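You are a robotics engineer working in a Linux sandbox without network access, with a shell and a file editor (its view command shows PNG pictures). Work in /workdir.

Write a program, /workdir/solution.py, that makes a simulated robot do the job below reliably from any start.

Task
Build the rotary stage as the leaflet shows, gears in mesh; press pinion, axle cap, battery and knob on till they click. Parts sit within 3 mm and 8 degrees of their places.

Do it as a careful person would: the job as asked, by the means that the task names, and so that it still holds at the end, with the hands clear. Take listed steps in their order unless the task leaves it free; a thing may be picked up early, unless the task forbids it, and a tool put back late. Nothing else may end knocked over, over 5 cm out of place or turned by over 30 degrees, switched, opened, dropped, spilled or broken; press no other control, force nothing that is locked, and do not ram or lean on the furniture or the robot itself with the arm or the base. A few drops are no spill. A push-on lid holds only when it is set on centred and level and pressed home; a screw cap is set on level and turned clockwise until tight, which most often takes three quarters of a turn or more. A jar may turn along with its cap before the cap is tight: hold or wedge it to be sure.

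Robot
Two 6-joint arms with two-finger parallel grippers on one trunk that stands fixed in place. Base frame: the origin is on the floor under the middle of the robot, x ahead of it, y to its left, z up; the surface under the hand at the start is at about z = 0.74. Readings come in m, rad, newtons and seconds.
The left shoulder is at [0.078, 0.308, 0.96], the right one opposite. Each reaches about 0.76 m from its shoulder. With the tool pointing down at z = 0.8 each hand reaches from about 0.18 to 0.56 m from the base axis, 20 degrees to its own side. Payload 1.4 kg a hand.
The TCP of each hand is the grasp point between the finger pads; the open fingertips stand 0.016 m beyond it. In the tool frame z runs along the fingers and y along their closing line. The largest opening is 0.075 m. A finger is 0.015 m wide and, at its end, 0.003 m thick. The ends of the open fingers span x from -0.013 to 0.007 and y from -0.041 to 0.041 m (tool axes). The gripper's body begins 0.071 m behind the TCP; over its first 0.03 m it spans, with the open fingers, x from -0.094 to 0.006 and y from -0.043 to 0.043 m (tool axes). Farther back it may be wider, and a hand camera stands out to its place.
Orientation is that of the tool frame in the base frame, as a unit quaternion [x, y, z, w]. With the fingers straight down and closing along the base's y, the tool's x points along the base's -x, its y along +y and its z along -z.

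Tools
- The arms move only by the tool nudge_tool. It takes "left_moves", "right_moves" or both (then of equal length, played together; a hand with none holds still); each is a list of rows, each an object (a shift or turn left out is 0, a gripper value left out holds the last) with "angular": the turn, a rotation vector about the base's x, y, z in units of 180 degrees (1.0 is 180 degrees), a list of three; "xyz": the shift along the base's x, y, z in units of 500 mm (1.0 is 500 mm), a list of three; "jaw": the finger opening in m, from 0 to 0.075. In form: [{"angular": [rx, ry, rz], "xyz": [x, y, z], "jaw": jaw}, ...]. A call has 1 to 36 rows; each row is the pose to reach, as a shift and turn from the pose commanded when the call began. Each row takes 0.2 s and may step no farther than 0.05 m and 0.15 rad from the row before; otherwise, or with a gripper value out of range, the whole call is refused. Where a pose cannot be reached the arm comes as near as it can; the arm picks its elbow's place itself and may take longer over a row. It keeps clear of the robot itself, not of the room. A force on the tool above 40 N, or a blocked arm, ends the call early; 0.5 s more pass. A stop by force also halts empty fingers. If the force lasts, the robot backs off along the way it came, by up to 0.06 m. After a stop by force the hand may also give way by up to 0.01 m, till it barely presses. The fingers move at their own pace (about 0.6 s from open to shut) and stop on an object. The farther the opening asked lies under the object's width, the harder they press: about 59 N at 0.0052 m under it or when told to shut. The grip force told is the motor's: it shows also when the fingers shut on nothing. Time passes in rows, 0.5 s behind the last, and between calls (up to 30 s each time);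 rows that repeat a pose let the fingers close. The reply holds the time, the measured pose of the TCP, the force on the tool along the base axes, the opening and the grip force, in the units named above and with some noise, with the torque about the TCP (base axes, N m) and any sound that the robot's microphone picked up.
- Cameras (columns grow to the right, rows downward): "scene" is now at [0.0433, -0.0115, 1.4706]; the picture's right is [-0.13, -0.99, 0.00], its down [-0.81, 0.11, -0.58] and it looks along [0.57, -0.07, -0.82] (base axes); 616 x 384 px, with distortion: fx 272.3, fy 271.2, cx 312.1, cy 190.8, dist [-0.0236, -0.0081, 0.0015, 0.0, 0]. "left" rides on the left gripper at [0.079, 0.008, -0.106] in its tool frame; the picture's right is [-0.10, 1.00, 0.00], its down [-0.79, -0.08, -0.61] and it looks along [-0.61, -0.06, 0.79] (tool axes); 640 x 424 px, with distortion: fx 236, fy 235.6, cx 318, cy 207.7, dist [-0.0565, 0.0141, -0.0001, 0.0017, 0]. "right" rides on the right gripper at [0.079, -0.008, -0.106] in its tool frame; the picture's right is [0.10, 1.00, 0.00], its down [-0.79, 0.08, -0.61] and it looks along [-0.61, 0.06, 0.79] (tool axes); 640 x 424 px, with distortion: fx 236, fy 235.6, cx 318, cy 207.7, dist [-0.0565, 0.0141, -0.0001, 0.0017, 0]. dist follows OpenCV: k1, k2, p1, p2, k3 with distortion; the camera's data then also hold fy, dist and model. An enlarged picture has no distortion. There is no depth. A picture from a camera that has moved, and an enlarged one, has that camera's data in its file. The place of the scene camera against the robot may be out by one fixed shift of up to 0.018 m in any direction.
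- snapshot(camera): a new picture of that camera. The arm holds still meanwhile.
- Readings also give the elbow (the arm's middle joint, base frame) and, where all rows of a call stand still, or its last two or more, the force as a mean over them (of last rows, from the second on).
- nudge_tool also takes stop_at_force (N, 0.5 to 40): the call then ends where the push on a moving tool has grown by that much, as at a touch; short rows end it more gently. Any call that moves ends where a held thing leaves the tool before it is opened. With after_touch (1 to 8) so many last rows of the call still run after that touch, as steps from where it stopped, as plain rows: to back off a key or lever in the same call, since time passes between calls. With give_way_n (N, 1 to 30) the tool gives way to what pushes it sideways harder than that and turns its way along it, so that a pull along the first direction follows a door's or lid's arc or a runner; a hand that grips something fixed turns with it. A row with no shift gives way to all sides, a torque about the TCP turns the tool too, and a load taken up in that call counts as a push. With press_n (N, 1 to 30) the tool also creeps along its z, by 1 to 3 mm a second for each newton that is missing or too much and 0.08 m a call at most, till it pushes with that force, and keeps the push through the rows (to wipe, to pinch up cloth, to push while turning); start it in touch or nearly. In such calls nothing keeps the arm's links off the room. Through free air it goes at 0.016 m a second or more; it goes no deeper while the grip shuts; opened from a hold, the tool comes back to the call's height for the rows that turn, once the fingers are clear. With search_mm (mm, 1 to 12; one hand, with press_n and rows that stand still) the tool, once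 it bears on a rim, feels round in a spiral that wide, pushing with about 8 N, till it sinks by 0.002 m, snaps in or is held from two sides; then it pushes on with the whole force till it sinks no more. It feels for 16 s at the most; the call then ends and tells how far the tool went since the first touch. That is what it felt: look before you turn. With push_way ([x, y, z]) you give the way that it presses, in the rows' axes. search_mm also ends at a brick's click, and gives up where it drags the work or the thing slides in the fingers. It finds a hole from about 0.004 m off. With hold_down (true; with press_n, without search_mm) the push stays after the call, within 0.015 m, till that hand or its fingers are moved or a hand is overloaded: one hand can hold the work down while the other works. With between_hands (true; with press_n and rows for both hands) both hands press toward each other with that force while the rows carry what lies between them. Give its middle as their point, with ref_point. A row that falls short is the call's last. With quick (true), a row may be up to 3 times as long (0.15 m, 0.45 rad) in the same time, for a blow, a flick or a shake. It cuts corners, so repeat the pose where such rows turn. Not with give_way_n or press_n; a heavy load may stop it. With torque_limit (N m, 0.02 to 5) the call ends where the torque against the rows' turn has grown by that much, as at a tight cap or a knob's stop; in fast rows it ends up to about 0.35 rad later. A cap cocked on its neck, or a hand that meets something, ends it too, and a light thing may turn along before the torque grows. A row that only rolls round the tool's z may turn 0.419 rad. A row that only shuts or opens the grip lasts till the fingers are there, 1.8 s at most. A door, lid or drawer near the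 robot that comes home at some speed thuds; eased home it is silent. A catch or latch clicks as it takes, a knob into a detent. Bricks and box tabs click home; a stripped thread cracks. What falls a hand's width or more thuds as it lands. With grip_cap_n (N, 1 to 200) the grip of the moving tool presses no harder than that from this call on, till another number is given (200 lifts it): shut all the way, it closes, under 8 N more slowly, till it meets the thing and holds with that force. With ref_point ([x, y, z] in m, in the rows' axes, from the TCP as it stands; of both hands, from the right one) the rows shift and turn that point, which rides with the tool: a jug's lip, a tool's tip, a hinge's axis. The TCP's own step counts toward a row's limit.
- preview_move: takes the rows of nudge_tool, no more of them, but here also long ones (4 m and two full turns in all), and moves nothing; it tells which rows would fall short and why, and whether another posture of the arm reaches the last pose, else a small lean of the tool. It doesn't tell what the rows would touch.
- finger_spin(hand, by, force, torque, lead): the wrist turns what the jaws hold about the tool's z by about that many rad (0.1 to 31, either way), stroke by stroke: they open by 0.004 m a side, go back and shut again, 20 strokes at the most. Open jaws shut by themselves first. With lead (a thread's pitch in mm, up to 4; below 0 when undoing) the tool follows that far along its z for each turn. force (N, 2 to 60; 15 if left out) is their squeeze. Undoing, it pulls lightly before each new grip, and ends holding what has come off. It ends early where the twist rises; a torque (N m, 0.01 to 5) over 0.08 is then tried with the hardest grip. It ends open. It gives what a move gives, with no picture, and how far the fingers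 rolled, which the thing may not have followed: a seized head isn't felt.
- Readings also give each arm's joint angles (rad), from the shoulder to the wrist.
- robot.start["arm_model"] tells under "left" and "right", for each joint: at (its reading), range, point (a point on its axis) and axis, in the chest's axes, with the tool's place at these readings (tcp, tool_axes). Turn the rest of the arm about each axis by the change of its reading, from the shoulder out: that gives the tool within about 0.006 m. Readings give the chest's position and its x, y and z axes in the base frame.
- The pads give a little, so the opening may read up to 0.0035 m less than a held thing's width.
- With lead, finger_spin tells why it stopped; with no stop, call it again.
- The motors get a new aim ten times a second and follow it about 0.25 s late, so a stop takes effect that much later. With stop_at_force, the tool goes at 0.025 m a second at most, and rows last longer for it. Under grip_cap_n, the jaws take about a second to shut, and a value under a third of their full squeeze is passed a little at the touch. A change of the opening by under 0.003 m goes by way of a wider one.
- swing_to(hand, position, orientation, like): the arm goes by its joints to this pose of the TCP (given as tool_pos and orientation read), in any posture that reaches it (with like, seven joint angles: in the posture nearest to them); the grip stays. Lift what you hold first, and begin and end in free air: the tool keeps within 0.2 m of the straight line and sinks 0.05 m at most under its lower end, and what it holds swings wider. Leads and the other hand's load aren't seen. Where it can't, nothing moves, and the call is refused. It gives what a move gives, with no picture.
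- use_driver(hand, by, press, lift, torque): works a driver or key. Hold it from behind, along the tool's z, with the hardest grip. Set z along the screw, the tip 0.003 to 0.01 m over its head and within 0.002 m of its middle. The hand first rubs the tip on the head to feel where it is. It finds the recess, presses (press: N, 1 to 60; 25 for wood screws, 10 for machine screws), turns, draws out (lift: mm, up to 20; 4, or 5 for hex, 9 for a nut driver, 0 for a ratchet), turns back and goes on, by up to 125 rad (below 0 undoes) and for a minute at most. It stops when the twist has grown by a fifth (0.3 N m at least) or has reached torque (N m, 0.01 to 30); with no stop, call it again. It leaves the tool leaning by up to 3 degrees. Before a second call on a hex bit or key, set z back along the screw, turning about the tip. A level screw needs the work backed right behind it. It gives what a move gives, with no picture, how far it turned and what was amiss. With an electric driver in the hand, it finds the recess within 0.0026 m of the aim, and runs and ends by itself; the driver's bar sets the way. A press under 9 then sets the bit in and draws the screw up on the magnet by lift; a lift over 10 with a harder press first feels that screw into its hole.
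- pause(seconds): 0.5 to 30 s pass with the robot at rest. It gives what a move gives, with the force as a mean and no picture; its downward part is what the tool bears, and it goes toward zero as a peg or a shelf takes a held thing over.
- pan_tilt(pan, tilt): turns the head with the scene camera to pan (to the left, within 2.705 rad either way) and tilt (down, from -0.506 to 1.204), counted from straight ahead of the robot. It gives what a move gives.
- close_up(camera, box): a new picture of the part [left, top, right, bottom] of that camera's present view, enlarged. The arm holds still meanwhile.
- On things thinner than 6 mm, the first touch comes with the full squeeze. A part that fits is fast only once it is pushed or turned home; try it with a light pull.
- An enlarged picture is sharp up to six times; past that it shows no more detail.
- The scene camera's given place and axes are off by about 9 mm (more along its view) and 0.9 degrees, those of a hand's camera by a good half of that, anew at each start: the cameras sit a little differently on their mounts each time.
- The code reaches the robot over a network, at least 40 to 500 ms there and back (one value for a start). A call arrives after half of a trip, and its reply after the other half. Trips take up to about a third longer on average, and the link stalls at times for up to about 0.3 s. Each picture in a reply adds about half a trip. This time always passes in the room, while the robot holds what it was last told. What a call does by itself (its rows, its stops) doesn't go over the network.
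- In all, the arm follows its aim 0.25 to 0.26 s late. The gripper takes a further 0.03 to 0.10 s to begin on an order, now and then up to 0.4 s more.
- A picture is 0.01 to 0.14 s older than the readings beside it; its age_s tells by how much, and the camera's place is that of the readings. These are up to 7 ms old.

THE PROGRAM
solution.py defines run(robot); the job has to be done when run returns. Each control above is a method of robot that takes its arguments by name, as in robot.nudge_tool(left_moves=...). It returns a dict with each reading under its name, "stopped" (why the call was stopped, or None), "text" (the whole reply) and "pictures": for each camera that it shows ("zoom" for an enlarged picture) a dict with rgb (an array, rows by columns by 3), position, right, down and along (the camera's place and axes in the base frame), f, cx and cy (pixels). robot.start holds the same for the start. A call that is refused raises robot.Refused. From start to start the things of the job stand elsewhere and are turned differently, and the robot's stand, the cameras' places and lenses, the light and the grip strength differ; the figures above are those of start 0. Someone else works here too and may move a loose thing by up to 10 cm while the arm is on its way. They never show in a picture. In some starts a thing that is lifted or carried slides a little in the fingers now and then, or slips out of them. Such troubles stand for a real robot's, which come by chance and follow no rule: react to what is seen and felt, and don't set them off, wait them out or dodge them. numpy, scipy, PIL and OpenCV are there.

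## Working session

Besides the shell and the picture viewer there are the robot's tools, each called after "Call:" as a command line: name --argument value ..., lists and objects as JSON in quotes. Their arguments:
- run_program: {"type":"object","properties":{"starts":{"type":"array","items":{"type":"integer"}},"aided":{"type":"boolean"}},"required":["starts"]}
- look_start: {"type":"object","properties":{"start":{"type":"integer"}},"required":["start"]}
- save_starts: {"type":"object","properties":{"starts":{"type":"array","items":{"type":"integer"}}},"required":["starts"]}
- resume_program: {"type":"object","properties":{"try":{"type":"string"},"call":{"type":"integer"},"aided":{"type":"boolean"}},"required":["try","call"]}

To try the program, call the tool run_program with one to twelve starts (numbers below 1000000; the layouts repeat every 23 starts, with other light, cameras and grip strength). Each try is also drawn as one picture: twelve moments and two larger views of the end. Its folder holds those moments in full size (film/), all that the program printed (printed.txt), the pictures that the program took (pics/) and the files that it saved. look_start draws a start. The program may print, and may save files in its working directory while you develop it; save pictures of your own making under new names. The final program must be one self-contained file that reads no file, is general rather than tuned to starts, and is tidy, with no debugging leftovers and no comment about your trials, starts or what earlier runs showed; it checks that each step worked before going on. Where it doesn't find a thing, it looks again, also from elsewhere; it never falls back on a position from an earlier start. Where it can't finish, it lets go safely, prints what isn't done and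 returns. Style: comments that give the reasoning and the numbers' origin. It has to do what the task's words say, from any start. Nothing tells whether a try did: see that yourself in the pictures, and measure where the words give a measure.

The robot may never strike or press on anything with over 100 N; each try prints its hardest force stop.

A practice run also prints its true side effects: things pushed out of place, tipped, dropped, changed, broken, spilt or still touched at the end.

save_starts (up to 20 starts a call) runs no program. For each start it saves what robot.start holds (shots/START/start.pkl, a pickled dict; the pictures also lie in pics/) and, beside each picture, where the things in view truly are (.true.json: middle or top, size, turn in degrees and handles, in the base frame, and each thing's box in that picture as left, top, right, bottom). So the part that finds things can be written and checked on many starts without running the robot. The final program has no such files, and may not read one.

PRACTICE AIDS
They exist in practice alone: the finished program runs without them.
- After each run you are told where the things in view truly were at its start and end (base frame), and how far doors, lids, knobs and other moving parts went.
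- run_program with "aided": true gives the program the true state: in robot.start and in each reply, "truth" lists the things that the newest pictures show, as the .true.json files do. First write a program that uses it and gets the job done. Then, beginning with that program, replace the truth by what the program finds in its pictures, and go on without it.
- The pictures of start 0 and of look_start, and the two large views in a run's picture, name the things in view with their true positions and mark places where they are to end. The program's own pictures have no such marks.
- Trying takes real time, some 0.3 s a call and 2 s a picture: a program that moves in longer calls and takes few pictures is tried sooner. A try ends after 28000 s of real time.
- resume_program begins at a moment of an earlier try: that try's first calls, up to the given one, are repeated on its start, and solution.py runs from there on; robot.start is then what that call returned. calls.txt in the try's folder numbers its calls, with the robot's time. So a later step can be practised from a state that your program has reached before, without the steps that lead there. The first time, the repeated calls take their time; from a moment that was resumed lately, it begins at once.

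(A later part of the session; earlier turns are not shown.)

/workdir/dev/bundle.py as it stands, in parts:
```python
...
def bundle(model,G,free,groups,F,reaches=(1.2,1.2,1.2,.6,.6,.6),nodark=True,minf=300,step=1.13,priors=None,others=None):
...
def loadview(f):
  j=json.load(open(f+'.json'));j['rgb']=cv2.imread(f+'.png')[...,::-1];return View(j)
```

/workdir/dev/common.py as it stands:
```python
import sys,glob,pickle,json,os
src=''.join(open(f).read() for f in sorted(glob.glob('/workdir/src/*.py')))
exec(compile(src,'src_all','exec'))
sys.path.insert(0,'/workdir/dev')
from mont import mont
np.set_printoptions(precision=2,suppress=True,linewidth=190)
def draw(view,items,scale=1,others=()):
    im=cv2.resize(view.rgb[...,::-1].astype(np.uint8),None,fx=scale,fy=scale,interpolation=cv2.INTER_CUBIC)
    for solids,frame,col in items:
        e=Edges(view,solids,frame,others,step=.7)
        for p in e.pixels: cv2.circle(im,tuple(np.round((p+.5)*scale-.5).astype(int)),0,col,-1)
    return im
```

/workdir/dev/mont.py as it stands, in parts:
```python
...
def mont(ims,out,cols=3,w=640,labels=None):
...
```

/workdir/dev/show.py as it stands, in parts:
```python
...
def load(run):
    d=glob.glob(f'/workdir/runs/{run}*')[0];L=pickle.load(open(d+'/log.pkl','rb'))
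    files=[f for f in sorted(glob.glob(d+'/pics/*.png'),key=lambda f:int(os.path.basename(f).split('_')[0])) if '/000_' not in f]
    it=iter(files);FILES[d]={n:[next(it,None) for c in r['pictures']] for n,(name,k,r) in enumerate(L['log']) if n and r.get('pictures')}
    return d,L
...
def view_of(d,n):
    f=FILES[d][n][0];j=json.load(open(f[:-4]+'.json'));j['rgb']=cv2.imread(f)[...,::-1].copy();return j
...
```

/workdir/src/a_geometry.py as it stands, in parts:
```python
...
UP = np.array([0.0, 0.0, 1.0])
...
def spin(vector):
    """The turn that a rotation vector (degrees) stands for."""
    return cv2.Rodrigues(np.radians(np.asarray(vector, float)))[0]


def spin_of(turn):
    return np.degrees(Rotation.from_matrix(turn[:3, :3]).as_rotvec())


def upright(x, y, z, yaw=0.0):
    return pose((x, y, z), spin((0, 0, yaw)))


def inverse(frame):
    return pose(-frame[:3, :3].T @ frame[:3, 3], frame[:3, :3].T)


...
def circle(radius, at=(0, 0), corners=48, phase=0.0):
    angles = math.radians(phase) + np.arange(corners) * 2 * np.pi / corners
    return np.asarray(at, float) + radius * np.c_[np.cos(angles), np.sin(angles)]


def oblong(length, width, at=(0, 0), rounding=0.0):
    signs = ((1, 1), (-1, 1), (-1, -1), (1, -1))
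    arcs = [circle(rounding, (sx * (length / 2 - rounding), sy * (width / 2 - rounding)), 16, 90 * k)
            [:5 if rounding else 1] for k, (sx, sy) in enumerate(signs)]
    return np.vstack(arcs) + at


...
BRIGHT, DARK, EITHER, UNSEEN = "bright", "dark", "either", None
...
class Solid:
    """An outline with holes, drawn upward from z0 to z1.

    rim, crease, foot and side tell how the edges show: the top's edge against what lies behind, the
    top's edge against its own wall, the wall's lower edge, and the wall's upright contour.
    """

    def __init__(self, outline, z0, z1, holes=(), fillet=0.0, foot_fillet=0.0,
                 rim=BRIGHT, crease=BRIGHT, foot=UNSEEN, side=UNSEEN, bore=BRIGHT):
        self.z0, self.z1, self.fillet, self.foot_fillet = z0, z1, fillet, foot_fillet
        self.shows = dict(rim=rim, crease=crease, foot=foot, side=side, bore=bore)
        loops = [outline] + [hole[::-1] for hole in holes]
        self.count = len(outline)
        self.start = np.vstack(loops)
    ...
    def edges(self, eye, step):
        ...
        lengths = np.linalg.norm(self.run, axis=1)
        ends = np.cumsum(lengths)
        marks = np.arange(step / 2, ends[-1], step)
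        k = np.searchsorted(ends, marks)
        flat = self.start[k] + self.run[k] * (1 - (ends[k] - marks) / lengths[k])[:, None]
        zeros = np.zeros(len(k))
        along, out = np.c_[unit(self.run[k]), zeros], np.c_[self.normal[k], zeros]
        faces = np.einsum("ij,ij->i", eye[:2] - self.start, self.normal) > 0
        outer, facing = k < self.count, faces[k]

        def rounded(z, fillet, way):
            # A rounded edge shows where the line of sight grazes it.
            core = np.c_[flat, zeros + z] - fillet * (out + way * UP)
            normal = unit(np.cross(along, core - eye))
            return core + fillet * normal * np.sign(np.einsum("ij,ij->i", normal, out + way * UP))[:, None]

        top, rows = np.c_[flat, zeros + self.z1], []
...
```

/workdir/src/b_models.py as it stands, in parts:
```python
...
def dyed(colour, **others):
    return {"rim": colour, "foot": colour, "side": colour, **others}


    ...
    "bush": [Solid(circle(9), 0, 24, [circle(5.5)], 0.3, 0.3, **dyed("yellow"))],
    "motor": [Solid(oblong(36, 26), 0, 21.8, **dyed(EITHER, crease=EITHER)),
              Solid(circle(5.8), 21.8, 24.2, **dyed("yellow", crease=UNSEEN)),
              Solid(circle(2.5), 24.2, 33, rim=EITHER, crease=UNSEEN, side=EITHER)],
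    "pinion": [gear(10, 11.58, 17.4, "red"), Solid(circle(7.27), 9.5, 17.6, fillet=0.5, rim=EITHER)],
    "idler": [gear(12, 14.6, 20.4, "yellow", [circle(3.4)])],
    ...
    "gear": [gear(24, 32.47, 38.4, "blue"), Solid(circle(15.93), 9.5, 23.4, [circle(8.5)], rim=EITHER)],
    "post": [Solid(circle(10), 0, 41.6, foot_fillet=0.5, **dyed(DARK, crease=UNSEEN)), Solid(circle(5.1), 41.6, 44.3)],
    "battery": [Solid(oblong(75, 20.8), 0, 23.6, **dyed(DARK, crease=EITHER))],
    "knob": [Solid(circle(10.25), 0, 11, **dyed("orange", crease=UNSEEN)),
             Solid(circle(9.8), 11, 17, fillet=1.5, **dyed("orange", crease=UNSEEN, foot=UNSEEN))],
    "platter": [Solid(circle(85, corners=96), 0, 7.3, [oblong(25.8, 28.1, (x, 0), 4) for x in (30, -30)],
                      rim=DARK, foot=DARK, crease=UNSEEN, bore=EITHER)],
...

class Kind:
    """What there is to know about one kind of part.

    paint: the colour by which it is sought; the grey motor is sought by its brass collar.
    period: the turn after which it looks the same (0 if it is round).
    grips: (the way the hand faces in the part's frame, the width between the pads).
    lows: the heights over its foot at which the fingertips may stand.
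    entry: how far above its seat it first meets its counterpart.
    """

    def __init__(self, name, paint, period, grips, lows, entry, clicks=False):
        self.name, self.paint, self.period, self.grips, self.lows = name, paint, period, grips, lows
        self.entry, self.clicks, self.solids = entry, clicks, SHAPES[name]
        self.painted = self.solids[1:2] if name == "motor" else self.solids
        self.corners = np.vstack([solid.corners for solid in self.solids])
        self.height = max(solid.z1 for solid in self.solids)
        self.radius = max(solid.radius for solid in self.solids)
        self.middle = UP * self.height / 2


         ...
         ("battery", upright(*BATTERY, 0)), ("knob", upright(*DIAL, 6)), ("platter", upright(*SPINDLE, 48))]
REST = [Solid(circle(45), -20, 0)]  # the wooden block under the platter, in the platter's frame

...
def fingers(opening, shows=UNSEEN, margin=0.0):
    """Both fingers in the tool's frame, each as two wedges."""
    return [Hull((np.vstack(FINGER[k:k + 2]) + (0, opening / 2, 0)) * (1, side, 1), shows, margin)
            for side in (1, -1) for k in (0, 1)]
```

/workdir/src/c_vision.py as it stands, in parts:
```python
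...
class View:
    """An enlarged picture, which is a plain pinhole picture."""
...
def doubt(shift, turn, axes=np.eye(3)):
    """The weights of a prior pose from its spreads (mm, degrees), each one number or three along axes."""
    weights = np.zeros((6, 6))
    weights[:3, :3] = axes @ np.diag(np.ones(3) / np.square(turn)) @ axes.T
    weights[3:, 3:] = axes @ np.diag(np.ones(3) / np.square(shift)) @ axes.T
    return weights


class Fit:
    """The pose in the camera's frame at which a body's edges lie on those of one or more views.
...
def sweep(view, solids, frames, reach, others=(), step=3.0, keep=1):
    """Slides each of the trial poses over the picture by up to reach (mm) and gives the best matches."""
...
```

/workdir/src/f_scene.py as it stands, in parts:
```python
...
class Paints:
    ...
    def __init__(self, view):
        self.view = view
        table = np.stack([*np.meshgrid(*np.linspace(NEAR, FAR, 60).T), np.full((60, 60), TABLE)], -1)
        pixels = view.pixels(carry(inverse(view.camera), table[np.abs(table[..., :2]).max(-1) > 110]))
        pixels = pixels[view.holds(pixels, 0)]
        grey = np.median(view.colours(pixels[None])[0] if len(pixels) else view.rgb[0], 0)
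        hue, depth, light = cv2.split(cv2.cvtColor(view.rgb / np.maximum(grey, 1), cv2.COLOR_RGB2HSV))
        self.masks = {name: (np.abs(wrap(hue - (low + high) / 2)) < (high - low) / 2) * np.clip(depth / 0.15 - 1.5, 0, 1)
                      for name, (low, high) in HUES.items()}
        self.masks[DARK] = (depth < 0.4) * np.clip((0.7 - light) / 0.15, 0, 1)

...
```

View /workdir/pics/m.png

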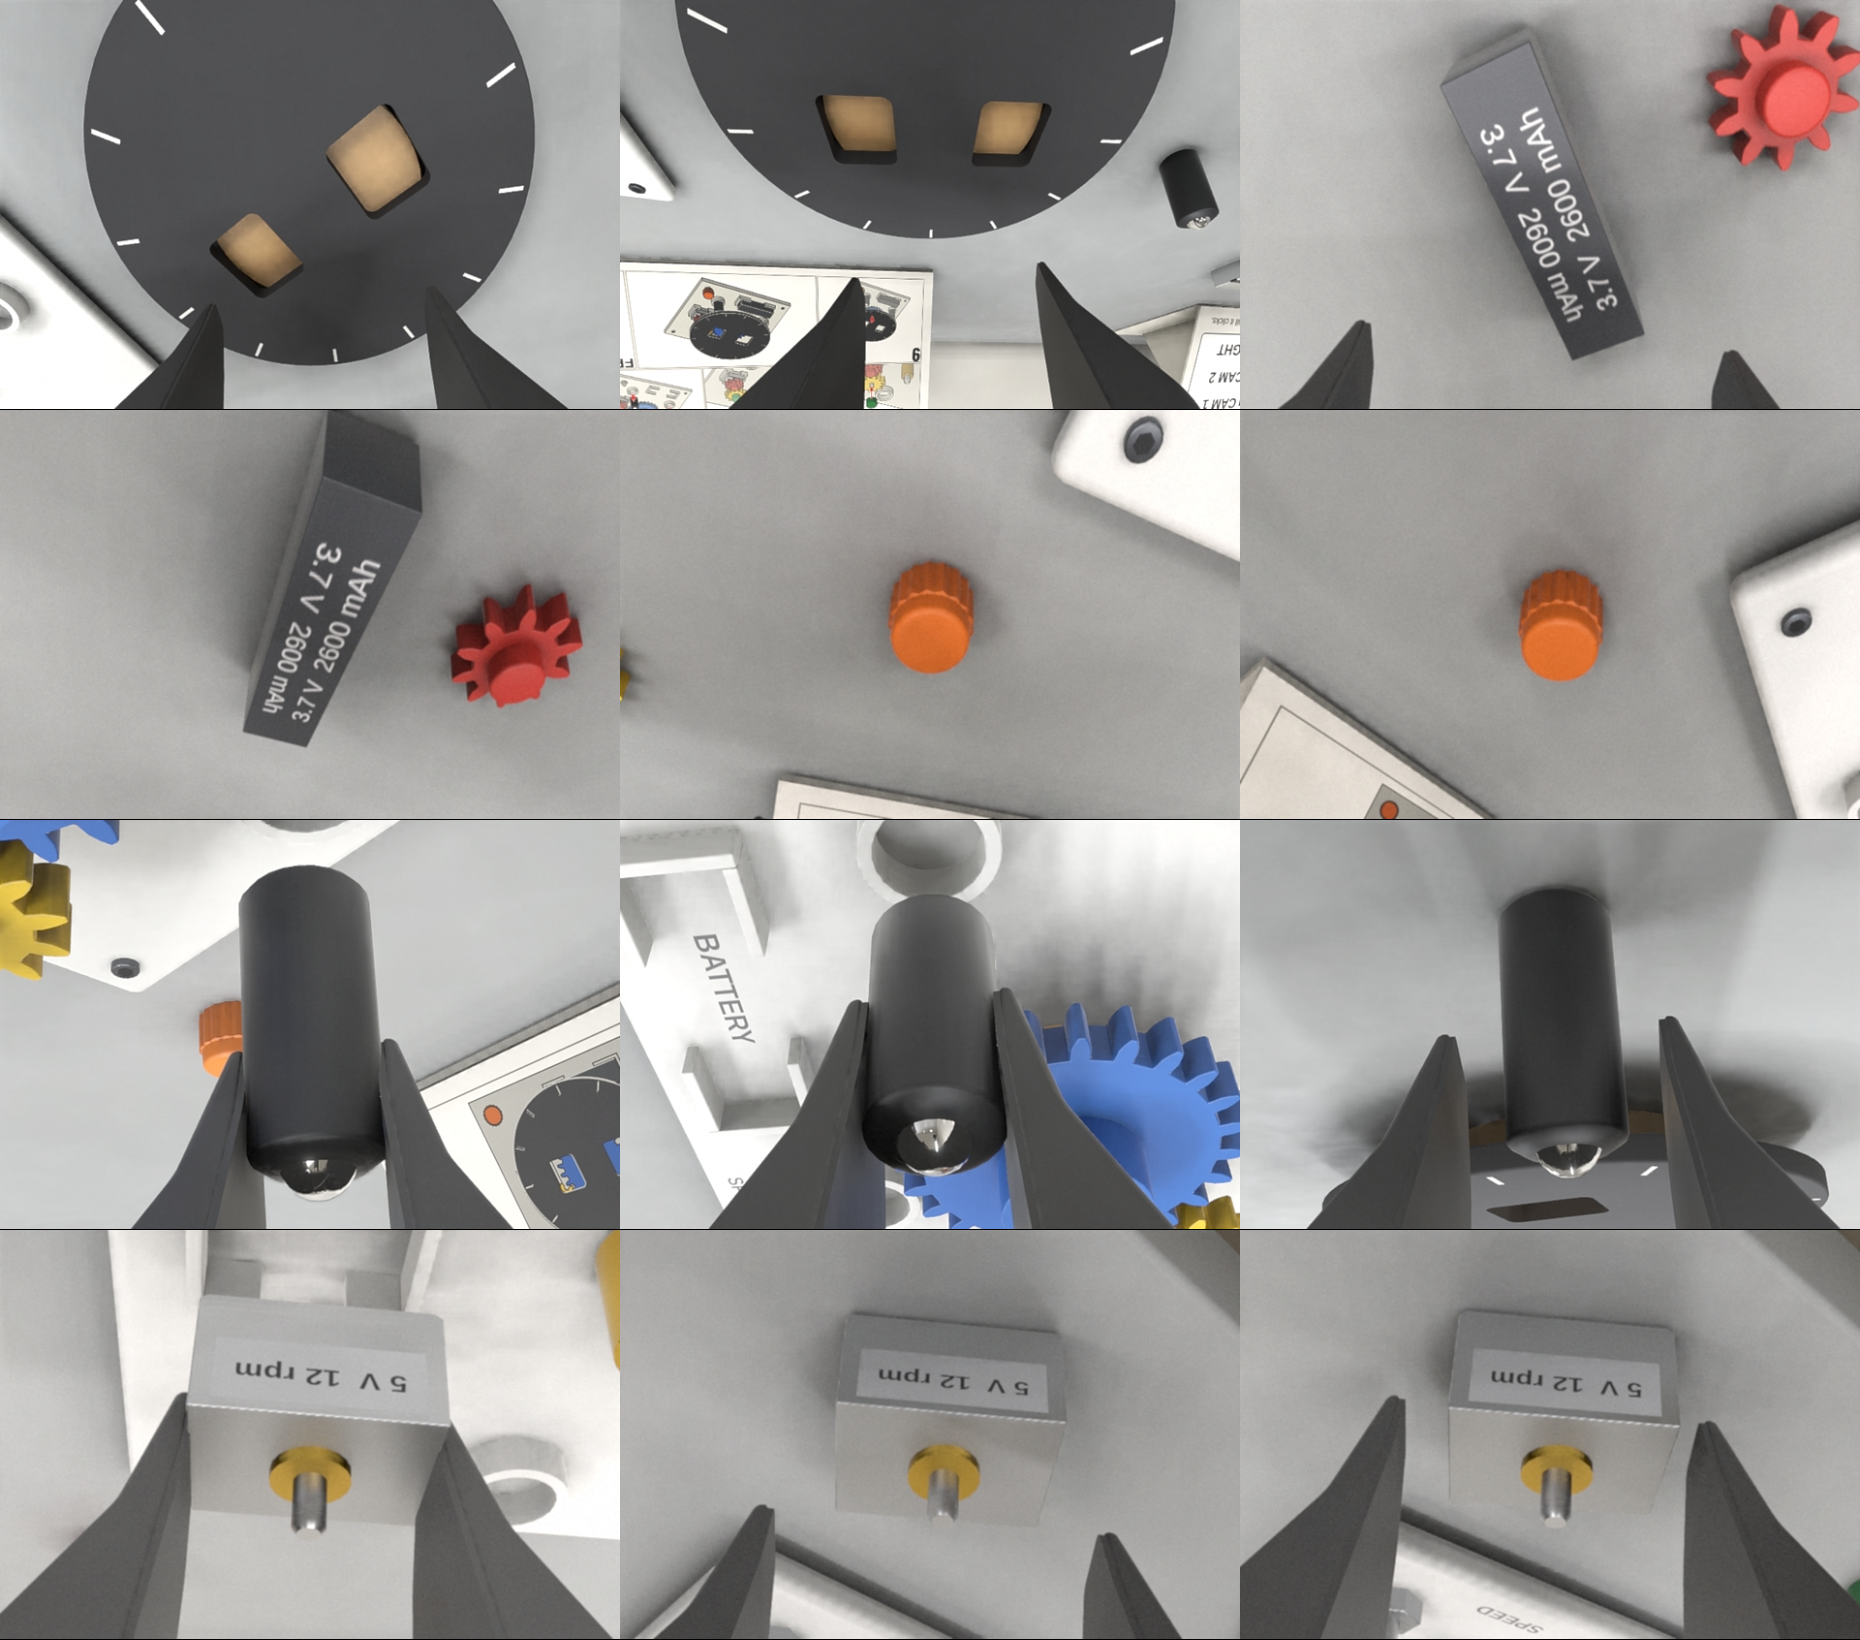

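```bash
cd /workdir && python3 - <<'E'
p='src/a_geometry.py';s=open(p).read()
s=s.replace('''    top's edge against its own wall, the wall's lower edge, and the wall's upright contour.
''','''    top's edge against its own wall, the wall's lower edge, and the wall's upright contour. A hole shows
    only its top edge, as bore tells; without a bore it is a window, with edges like those outside.
''')
s=s.replace("outer, facing = k < self.count, faces[k]","outer, facing = (k < self.count) | (not self.shows[\"bore\"]), faces[k]")
open(p,'w').write(s)
E
cd dev && cat > calparts2.py <<'E'
from bundle import *
from show import load,view_of
L5=pickle.load(open('../runs/005_start4/log.pkl','rb'))
T={}
for t in json.load(open('../shots/4/pics/000_scene.true.json'))['things']: T.setdefault(t['name'],t)
def platter(g):
    return [Solid(circle(85,corners=96),0,g['t'],[oblong(g['l'],g['w'],(s*g['x'],0),g['rr']) for s in (1,-1)],rim=DARK,foot=DARK,crease=BRIGHT,bore=UNSEEN),
      *[Solid(oblong(g['tl'],g['tw'],(g['tr'],0))@spin((0,0,a))[:2,:2],g['t'],g['t']+.1) for a in range(0,360,30)]]
G=dict(t=8,l=28,w=30,x=30,rr=4,tl=10,tw=2,tr=78)
t=T['stage platter'];W=upright(t['centre'][0]*1e3,t['centre'][1]*1e3,760,t['yaw'])
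groups=[[View(r['pictures']['zoom'])] for nm,tag,k,r in L5 if tag=='stage platter']+[[loadview('../runs/003_start4/pics/009_zoom')]]
F=[];ims=[]
for g in groups:
    pr=inverse(g[0].camera)@W;far=pr[2,3]>500;S=platter(G)
    s,fr=sweep(g[0],S,[pr@upright(0,0,0,y) for y in range(-6,7,2)],45 if far else 15,step=1.5)[0]
    f=Fit(g,S,fr,doubt(10,2),fr[:3,3],(5,3,2,1,.7),step=.7);F.append(f.frame);print(f.share)
G,F=bundle(platter,G,list(G),groups,F,reaches=(2,2,1.5,1.2,.6,.6,.6),nodark=False,step=.53,priors=[30,30,1,0,0,0])
ims+=[draw(g[0],[(platter(G),f,(255,0,255))],2) for g,f in zip(groups,F)]
d,L=load('007')
def data(kind,ns):
    gs,F,O=[],[],[]
    for n in ns:
        f=max([f for f in L['fits'] if f['n']==n and f['kind']==kind],key=lambda f:f['share']);gs.append([View(view_of(d,n))]);F.append(f['frame'])
    return gs,F
def occl(n,side):
    # fingers as fitted in the run
    r=L['log'][n-1][2]
    for m in range(n,0,-1):
        if side+'_grip_width' in L['log'][m][2]: w=1e3*L['log'][m][2][side+'_grip_width'];break
    ff=max([f for f in L['fits'] if f['kind']=='other' and L['log'][f['n']][1]['camera']==side],key=lambda f:f['share'])
    return [(fingers(w,margin=1.2),ff['frame'])]
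def post(g): return [Solid(circle(10),0,g['h'],fillet=g['f'],foot_fillet=g['ff'],**dyed(DARK,crease=UNSEEN)),Solid(circle(6),g['h'],47,rim=UNSEEN,crease=UNSEEN)]
def motor(g): return [Solid(oblong(36,g['w'],rounding=.5),0,g['h'],fillet=.3,foot_fillet=g['ff'],**dyed(EITHER,crease=EITHER)),Solid(circle(g['c']),g['h'],g['ch'],**dyed('yellow',crease=UNSEEN)),Solid(circle(g['s']),g['ch'],g['sh'],fillet=.7,rim=EITHER,crease=UNSEEN,side=EITHER)]
for kind,model,G,ns in (('post',post,dict(h=42,f=1.5,ff=1),[199,201,203,205,207,213,228,230,232,234,238,255,257,259,264]),('motor',motor,dict(w=26,h=22,ff=1,c=5.8,ch=24,s=2.5,sh=33),[55,57,59,63])):
    gs,F=data(kind,ns);O=[occl(n,L['log'][n][1]['camera']) for n in ns]
    if kind=='post':
        for i,n in enumerate(ns):
            if n in (213,238,264): F[i]=[f for f in L['fits'] if f['n']==n][0]['prior']
            F[i]=Fit(gs[i],model(G),F[i],doubt(3,.3),F[i][:3,3],(3,2,1,.7),O[i],step=.7).frame
    F0=list(F)
    G,F=bundle(model,G,list(G),gs,F,nodark=False,step=.53,priors=[100,100,100,0,0,0],others=O)
    print([np.round(spin_of(inverse(a)@b)[:2],1) for a,b in zip(F0,F)])
    ims+=[draw(gs[i][0],[(model(G),F[i],(255,0,255))],2,O[i]) for i in ((2,5,10) if kind=='post' else (1,2,3))]
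mont(ims,'../pics/m.png',3,640)
E
python3 calparts2.py
```

```text
0.6943661971830986
0.7396403440187647
0.8427480916030534
rms 0.26 t=7.86(0.02) l=27.93(0.02) w=34.16(0.02) x=31.06(0.01) rr=4.05(0.05) tl=9.38(0.04) tw=1.78(0.01) tr=77.89(0.02)
rms 0.43 h=42.85(0.06) f=1.67(0.07) ff=1.76(0.07)
[array([-0.3,  0.2]), array([-0.2,  0.2]), array([-0.2, -0.1]), array([-0.1, -0.2]), array([-0.4,  0.1]), array([-0.1, -0.1]), array([-0.1, -0. ]), array([-0.3, -0.1]), array([-0.2, -0.1]), array([-0.2, -0.1]), array([0.2, 0.2]), array([0. , 0.3]), array([0.1, 0.4]), array([0. , 0.4]), array([ 0. , -0.2])]
rms 0.43 w=25.95(0.02) h=22.57(0.13) ff=2.99(0.20) c=5.81(0.01) ch=24.71(0.13) s=2.44(0.01) sh=33.15(0.13)
[array([-0.4,  0.1]), array([-0. , -0.1]), array([-0.1, -0.1]), array([0.3, 0.7])]
```

View /workdir/pics/m.png

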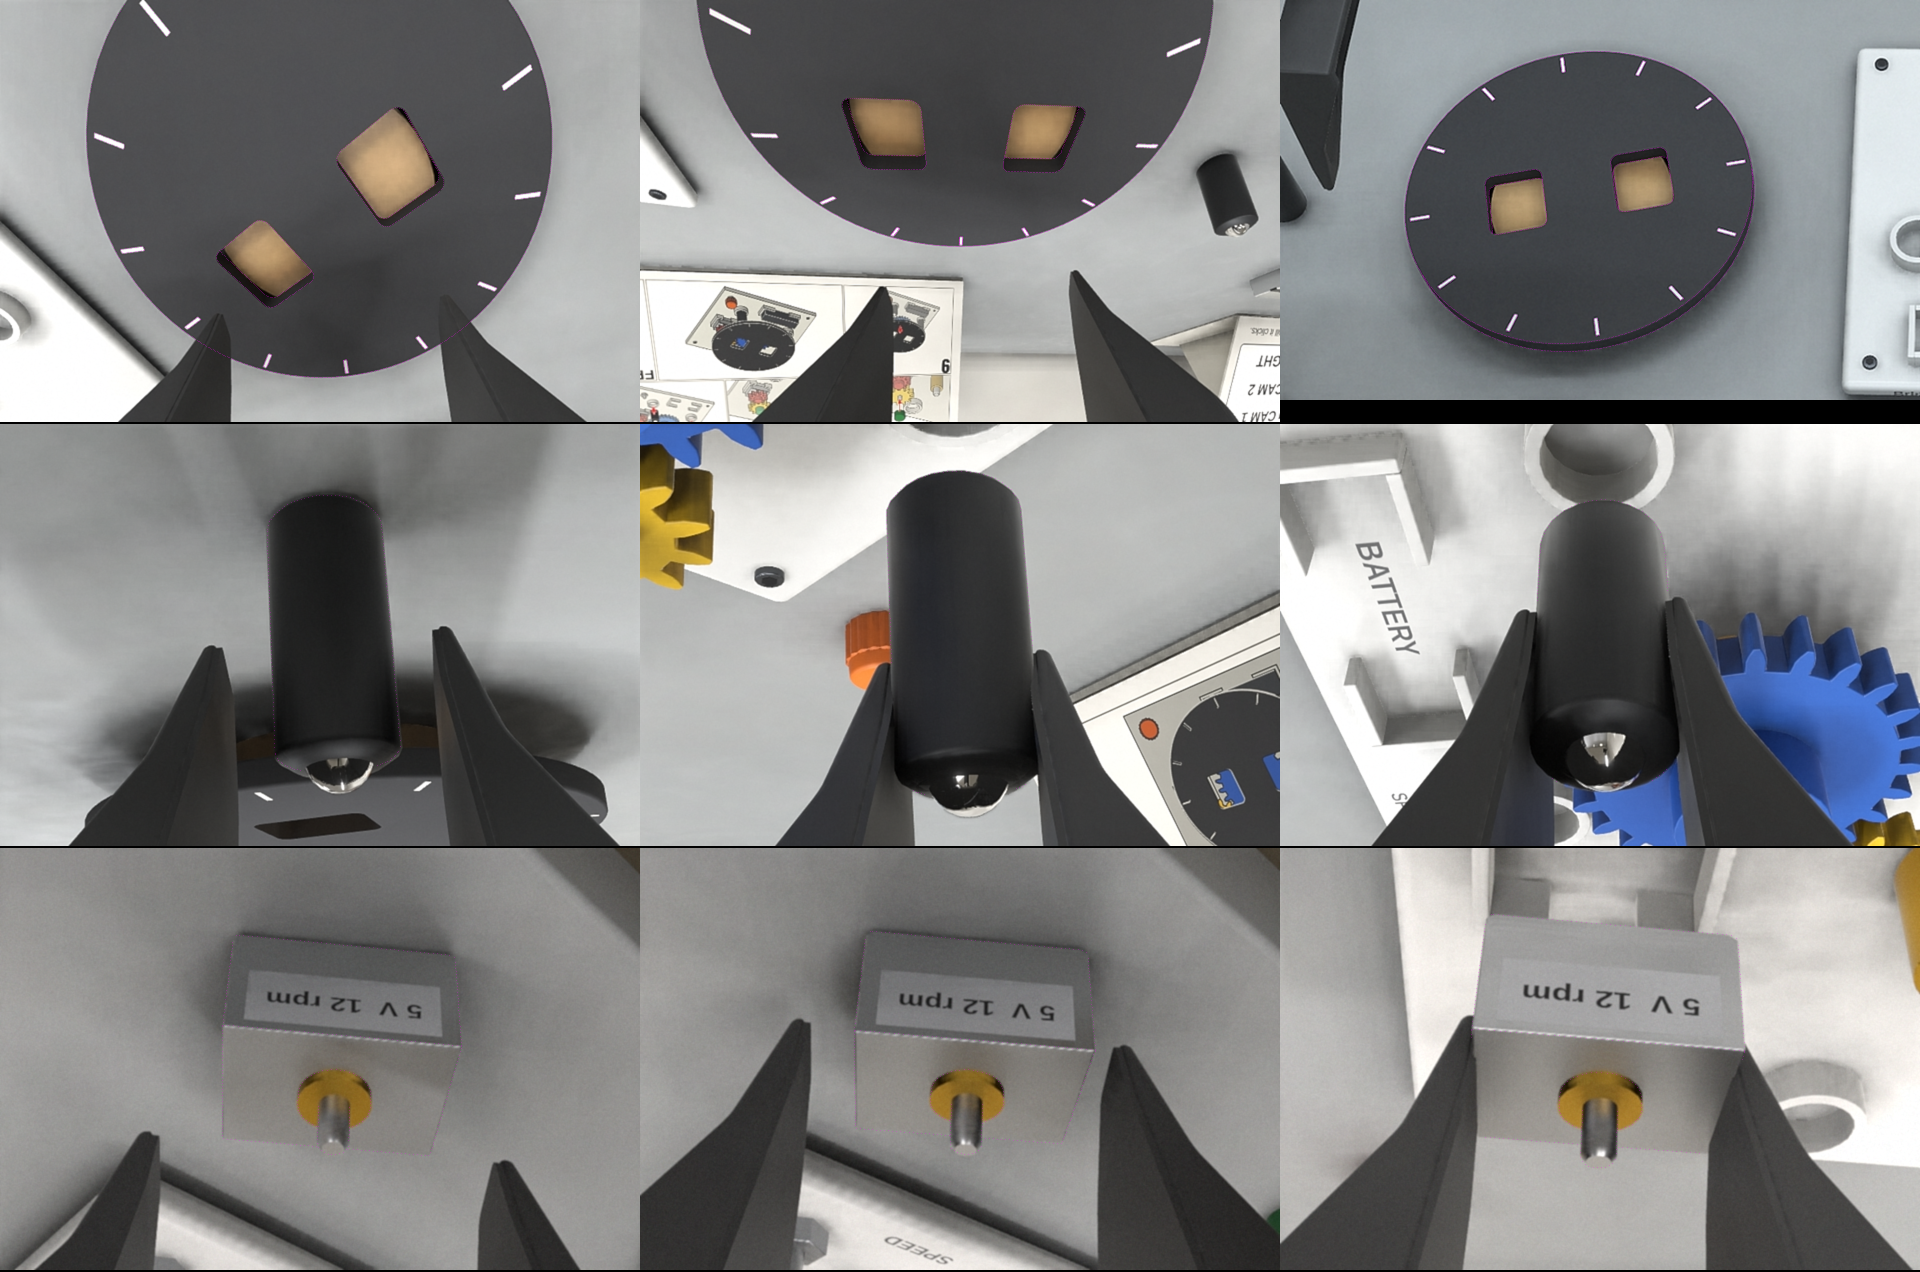

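```bash
cd /workdir && python3 - <<'E'
p='src/b_models.py';s=open(p).read()
a=s.index('    "motor": [');b=s.index('    "pinion"')
s=s[:a]+'''    "motor": [Solid(oblong(36, 26, rounding=0.5), 0, 22, (), 0.3, 1.8, **dyed(EITHER, crease=EITHER)),
              Solid(circle(5.8), 22, 24.1, **dyed("yellow", crease=UNSEEN)),
              Solid(circle(2.45), 24.1, 32.7, fillet=0.7, rim=EITHER, crease=UNSEEN, side=EITHER)],
'''+s[b:]
a=s.index('    "post": [');b=s.index('    "battery"')
s=s[:a]+'''    "post": [Solid(circle(10), 0, 42.8, (), 1.7, 1.7, **dyed(DARK, crease=UNSEEN)),
             Solid(circle(5.5), 42.8, 47.5, rim=UNSEEN, crease=UNSEEN)],  # its ball mirrors the room
'''+s[b:]
a=s.index('    "platter": [');b=s.index('}\n\n\nclass Kind')
s=s[:a]+'''    "platter": [Solid(circle(85, corners=96), 0, 7.9, [oblong(27.9, 34.2, (x, 0), 4) for x in (31, -31)],
                      rim=DARK, foot=DARK, bore=UNSEEN),
                *[Solid(oblong(9.4, 1.8, (77.9, 0)) @ spin(UP * angle)[:2, :2], 7.9, 8) for angle in range(0, 360, 30)]],
'''+s[b:]
s=s.replace('self.painted = self.solids[1:2] if name == "motor" else self.solids','self.painted = {"motor": self.solids[1:2], "platter": self.solids[:1]}.get(name, self.solids)')
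s=s.replace("REST = [Solid(circle(45), -20, 0)]","REST = [Solid(circle(43), -20, 0)]")
open(p,'w').write(s)
p='src/f_scene.py';s=open(p).read()
s=s.replace("np.clip((0.7 - light) / 0.15, 0, 1)","np.clip((0.78 - light) / 0.15, 0, 1)")
open(p,'w').write(s)
E
sed -n 8,135p runs/007*/notes.txt | grep -v truth-est | cut -c1-170; cd dev; python3 det_test.py | cut -d'|' -f1,3,12
```

```text
[17]   locate bush 0.99 moved [-0.4  0.5  0.1] yaw -152.0
[17]   miss [ 0.8  0.9 -1.2] push 0.8
[19]   locate bush 0.99 moved [0.8 0.2 0.2] yaw -152.0
[19]   miss [0.3 0.4 1.4] push 0.2
[21]   locate bush 0.98 moved [ 0.9  0.  -0.1] yaw -152.0
[21]   miss [ 0.4 -1.8  0.2] push 0.5
[23]   gripped 16.1 33.4
[27]   load 1.00 slid [-0.4 -0.   0.2] turn [ 0.1  0.8 -0. ] sd [0.2 0.6 0.4 0.  0.  0.2]
[28]   hover [ 0.6 -1.1 61.5] turn [-0.9  0.6 -0.6] F [-0.1  0.2  1.9] w 16.1 
[30]   hover [-1.7 -2.6 39.4] turn [-0.5  0.3 -0.3] F [ 4.7 -3.4 -0.6] w 16.1 
[32]   hover [-0.1  0.9 41.7] turn [ 0.3 -0.1  0.1] F [ 2.9 -1.  -0.6] w 16.1 
[34]   enter [ 0.5  1.3 35.5] turn [ 0.2 -0.1  0.3] F [-3.8  2.7 -0.1] w 16.1 
[35] the left tool went since the first touch: [0.0, -0.0005, -0.0003]
[36]   search [ 0.9  1.1 -0.8] turn [-0.2  0.6  0.2] F [-6.4  5.1  8.5] w 16.1 
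[38]   down [ 0.9  1.1 -0.8] turn [-0.4  0.3  0.3] F [-4.9  4.7 10.9] w 16.1 
[49] right taught [-5.3  2.7 -0.2  0.3  0.2 -0.3 -0.4 -1.  -0.3  0.   0.  -0.  -0.   0.   0.   0.   0.   0. ] mount [-3.  -1.  -1.9]
[51] right taught [-6.5  0.6  2.  -0.1  0.4 -0.4 -0.8 -0.9 -0.1  0.   0.1  0.   0.   0.   0.   0.1 -0.1 -0. ] mount [-3.  -1.  -1.9]
[53] right taught [-8.1  3.4 -0.4 -0.  -0.4  0.  -0.9 -1.  -0.2  0.   0.   0.2  0.1  0.   0.  -0.  -0.2 -0.1] mount [-3.  -1.  -1.9]
[55]   locate motor 0.86 moved [-3.2 -2.1  1.5] yaw -145.5
[55] motor right tilt 20 cost 0.1 goal [62.5 -2.2  0. ] angles [ 30.6  17.6 125.7  17.2   2.    3. ]
[57]   locate motor 0.89 moved [-0.8 -0.4  0.4] yaw -145.0
[57]   miss [ -0.3   0.5 -24. ] push 1.0
[59]   locate motor 0.84 moved [0.5 0.3 0.4] yaw -145.2
[59]   miss [ 0.6 -0.7  0.5] push 1.6
[60]   gripped 35.0 54.8
[63]   load 0.88 slid [-1.5  0.7  1. ] turn [-1.7  0.3 -1.2] sd [0.1 0.4 0.1 0.  0.  0.2]
[64]   hover [-1.6  2.1 34.6] turn [-0.3  1.1  2.1] F [0.1 0.  1.1] w 35.0 
[66]   hover [ 2.4 -0.  18.3] turn [-0.1  0.6 -0. ] F [1.7 0.  0.5] w 35.0 
[68]   hover [-1.   0.9 13.4] turn [ 0.1 -0.  -0.3] F [-3.1 -1.7  0.2] w 35.0 
[70]   enter [-0.5 -0.1 10.4] turn [ 0.3  0.  -0.3] F [2.7 1.4 6.4] w 35.0 
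[71] the right tool went since the first touch: [0.0017, -0.0001, -0.0103] / stopped in row 3 (right hand): it sank and bears again, or is held from two sides; the comman
[72]   search [-0.5  1.7  0.1] turn [0.3 0.1 0. ] F [-0.6 -1.3  3.2] w 35.1 stopped in row 3 (right hand): it sank and bears again, or is held from two sides; the command
[74]   down [-0.5  1.7  0. ] turn [0.3 0.1 0. ] F [-1.7 -0.9  7.9] w 35.1 
[81]   locate pinion 0.95 moved [-0.1 -2.2  0. ] yaw -86.1
[81] pinion right tilt 10 cost 0.0 goal [62.5 -2.2 24. ] angles [ -6.   26.3 111.6  44.   -8.8 -99. ]
[83]   locate pinion 0.95 moved [-0.  -0.   0.7] yaw -86.2
[83]   miss [ -1.  -0. -12.] push 1.8
[85]   locate pinion 0.91 moved [-0.8 -0.1  0.3] yaw -86.1
[85]   miss [-1.4 -0.4  0.2] push 1.8
[86]   gripped 13.4 40.6
[89]   load 0.93 slid [-2.6 -0.   0.9] turn [ 0.5 -0.8 -0.7] sd [0.2 0.1 0.1 0.  0.  0.1]
[90]   hover [ 0.3  2.9 33.7] turn [-0.  -1.   0.1] F [ 0.1 -0.3  1.5] w 13.4 
[92]   hover [-0.6 -1.1 16.6] turn [-0.1 -0.2  0.1] F [1.  1.1 0.8] w 13.4 
[94]   hover [-0.5 -0.5  9.4] turn [-0.1 -0.1  0. ] F [ 3.2  2.  -1.1] w 13.4 
[96]   enter [-0.6  0.1  8.7] turn [ 0.1 -0.1  0. ] F [-0.5  0.7  0.4] w 13.4 
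[97] the right tool went since the first touch: [-0.0003, -0.0004, -0.0007] / heard: snap / stopped in row 3 (right hand): it sank and bears again, or is held from two si
[98]   search [-0.3  0.3  0.7] turn [ 0.   0.1 -0. ] F [-0.2  0.7  2.8] w 13.4 stopped in row 3 (right hand): it sank and bears again, or is held from two sides; the comm
[100]   down [-0.3  0.3  0.6] turn [ 0.   0.1 -0.1] F [-0.4  0.2  6.9] w 13.4 
[101]   press [ 2.7  1.7 13.1] 801.3000000000001 
[102]   press [-2.4 -1.5 18.4] 800.1 
[103]   press [ 0.2 -0.9 23.5] 799.0 
[104]   press [-3.  -1.3 28.8] 797.2 
[105]   press [-1.1 -1.2 29.8] 793.9000000000001 
[106]   press [-3.3 -2.8 32.1] 792.4 
[107]   load 0.90 slid [ 0.1 -0.1 -0.2] turn [ 0.5  0.  -0. ] sd [0.2 0.1 0.1 0.  0.  0.1]
[108]   pressed [-0.6  0.5  0.6] turn [-0.2  0.4  0.3] F [-3.3 -2.8 32.1] w 13.4 
[115]   locate idler 0.99 moved [-6.7 -0.8  2. ] yaw -98.7
[115] idler right tilt 33 cost 0.8 goal [46.9 27.1 23.8] angles [  4.6  69.6  36.5  41.9  -6.5 -11.8]
[117]   locate idler 0.96 moved [ 0.8 -0.2  0.4] yaw -98.9
[117]   miss [  2.7   0.2 -11.8] push 1.6
[119]   locate idler 0.97 moved [ 0.9  0.3 -0.3] yaw -99.0
[119]   miss [ 0.8  0.3 -0.6] push 3.4
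[120]   gripped 39.800000000000004 54.0
[123]   load 0.94 slid [-2.   0.2 -0.1] turn [ 0.2 -0.3 -0.1] sd [0.1 0.1 0.1 0.  0.  0.2]
[124]   hover [ 1.   0.7 42.2] turn [ 0.6  0.  -0.6] F [-3.7 -1.2  0.5] w 39.8 
[126]   hover [ 0.7  0.  26.5] turn [-0.3 -0.3 -0.3] F [-1.8 -0.9  1. ] w 39.8 
[128]   hover [-0.4 -0.3 20.3] turn [0.1 0.1 0.3] F [0.3 0.2 1. ] w 39.8 
[130]   enter [ 0.1  0.3 13.6] turn [0.  0.1 0.4] F [-3.2 -1.5  1. ] w 39.8 
[132]   down [-0.2  0.9  0.6] turn [0.3 0.2 0.4] F [-2.4  0.  12.5] w 39.8 
[138]   locate cap 1.00 moved [-3.3 -2.5  0.7] yaw 75.0
[138] cap right tilt 10 cost 0.6 goal [46.9 27.1 34. ] angles [ 44.1  37.8  93.2  44.1  -7.6 -59.4]
[140]   locate cap 1.00 moved [-1.6 -2.   1.1] yaw 75.0
[140]   miss [ -2.   -3.  -11.8] push 0.7
[142]   locate cap 0.94 moved [-0.  -0.1  0.4] yaw 75.0
[142]   miss [ 0.9 -0.2  0.4] push 1.2
[143]   gripped 15.0 41.2
[146]   load 1.00 slid [-0.5  0.2 -0.6] turn [-0.  -0.6  0. ] sd [1.6 0.7 0.7 0.1 0.2 0.4]
[147]   hover [-1.8  2.2 33.6] turn [ 0.2 -0.6  0.2] F [1.3 0.  0.8] w 15.0 
[149]   hover [-1.1 -0.1 15.6] turn [ 0.2 -0.3  0.1] F [0.4 0.1 1. ] w 15.0 
[151]   hover [-1.2  0.8 10.1] turn [-0.2 -0.1 -0.1] F [0.6 0.2 1.5] w 15.0 
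[153]   enter [-0.3  0.2  3.7] turn [-0.3 -0.1 -0.3] F [-2.2 -1.3  0.7] w 15.0 
[154] heard: snap
[155]   down [0.1 0.2 0.9] turn [-0.2 -0.  -0.4] F [-1.8 -0.1  6.8] w 15.0 
[156]   press [-0.6 -1.  11. ] 802.4 
[157]   press [ 0.7 -0.1 16.9] 801.6999999999999 
[158]   press [ 0.7 -0.6 20.5] 800.9 
[159]   press [ 0.5 -1.4 25.4] 798.8 
[160]   press [-3.6 -3.5 27.9] 797.3 
[161]   press [-1.7 -2.1 28.6] 794.0 
[162]   press [ 0.5 -2.8 33. ] 791.6 
[163]   load 1.00 slid [-0.3 -0.1 -1.7] turn [-0.  -1.1  0. ] sd [1.7 0.7 0.7 0.1 0.2 0.5]
[164]   pressed [-0.1  0.2  1.1] turn [ 0.1 -0.1 -0.5] F [ 0.5 -2.8 33. ] w 14.8 
[171]   locate gear 0.91 moved [-4.3 -4.   0.6] yaw -157.2
23 9s pla 0.52/0.24 19 s0.91 1 y0 | bat 0.54/0.50 2 s0.89 1 y0 | mot 0.69/0.19 0 s0.95 4 y-0
24 8s pla 0.50/0.08 17 s0.94 0 y-0 | bat 0.54/0.49 8 s0.98 0 y0 | mot 0.72/0.23 0 s0.87 0 y-0
25 8s pla 0.53/0.20 2 s0.94 1 y-0 | bat 0.59/0.47 2 s0.94 5 y-0 | mot 0.74/0.20 1 s0.93 1 y2
26 7s pla 0.54/0.00 1 s0.94 1 y-0 | bat 0.61/0.46 4 s0.93 3 y-0 | mot 0.66/0.21 1 s0.90 0 y1
27 8s pla 0.57/0.19 12 s0.91 0 y-0 | bat 0.57/0.49 2 s0.95 3 y-0 | mot 0.71/0.19 1 s0.92 1 y0
28 7s pla 0.49/0.14 2 s0.94 0 y0 | bat 0.65/0.48 0 s0.97 5 y1 | mot 0.72/0.25 0 s0.95 0 y0
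29 5s pla 0.52/0.17 13 s0.93 1 y-0 | bat 0.51/0.46 4 s0.60 4 y-7 | mot 0.70/0.29 1 s0.88 2 y-1
30 6s pla 0.52/0.11 1 s0.94 1 y-0 | bat 0.53/0.48 3 s0.94 1 y-0 | mot 0.71/0.18 0 s0.94 1 y0
31 7s pla 0.48/0.11 2 s0.94 1 y0 | bat 0.72/0.65 1 s0.88 3 y0 | mot 0.70/0.39 0 s0.79 1 y1
33 8s pla 0.51/0.21 21 s0.88 1 y-0 | bat 0.56/0.54 4 s0.93 1 y0 | mot 0.72/0.30 0 s0.88 2 y-1
35 10s pla 0.51/0.22 2 s0.93 1 y1 | bat 0.50/0.48 363 s0.54 365 y-23 | mot 0.72/0.24 2 s0.93 2 y-1
36 9s pla 0.52/0.40 2 s0.81 2 y-0 | bat 0.60/0.50 0 s1.00 1 y-1 | mot 0.61/0.25 1 s0.84 2 y-0
38 9s pla 0.53/0.32 18 s0.82 3 y-2 | bat 0.64/0.51 2 s0.98 4 y-0 | mot 0.72/0.35 1 s0.85 1 y-1
41 6s pla 0.49/0.16 2 s0.91 1 y-0 | bat 0.57/0.49 8 s0.94 4 y-0 | mot 0.70/0.24 1 s0.82 1 y0
44 8s pla 0.49/0.17 3 s0.92 1 y0 | bat 0.58/0.49 1 s0.97 4 y-0 | mot 0.75/0.32 1 s0.86 2 y-0
45 6s pla 0.50/0.11 1 s0.94 1 y-0 | bat 0.62/0.47 2 s0.85 3 y0 | mot 0.72/0.13 1 s0.89 1 y-0
```

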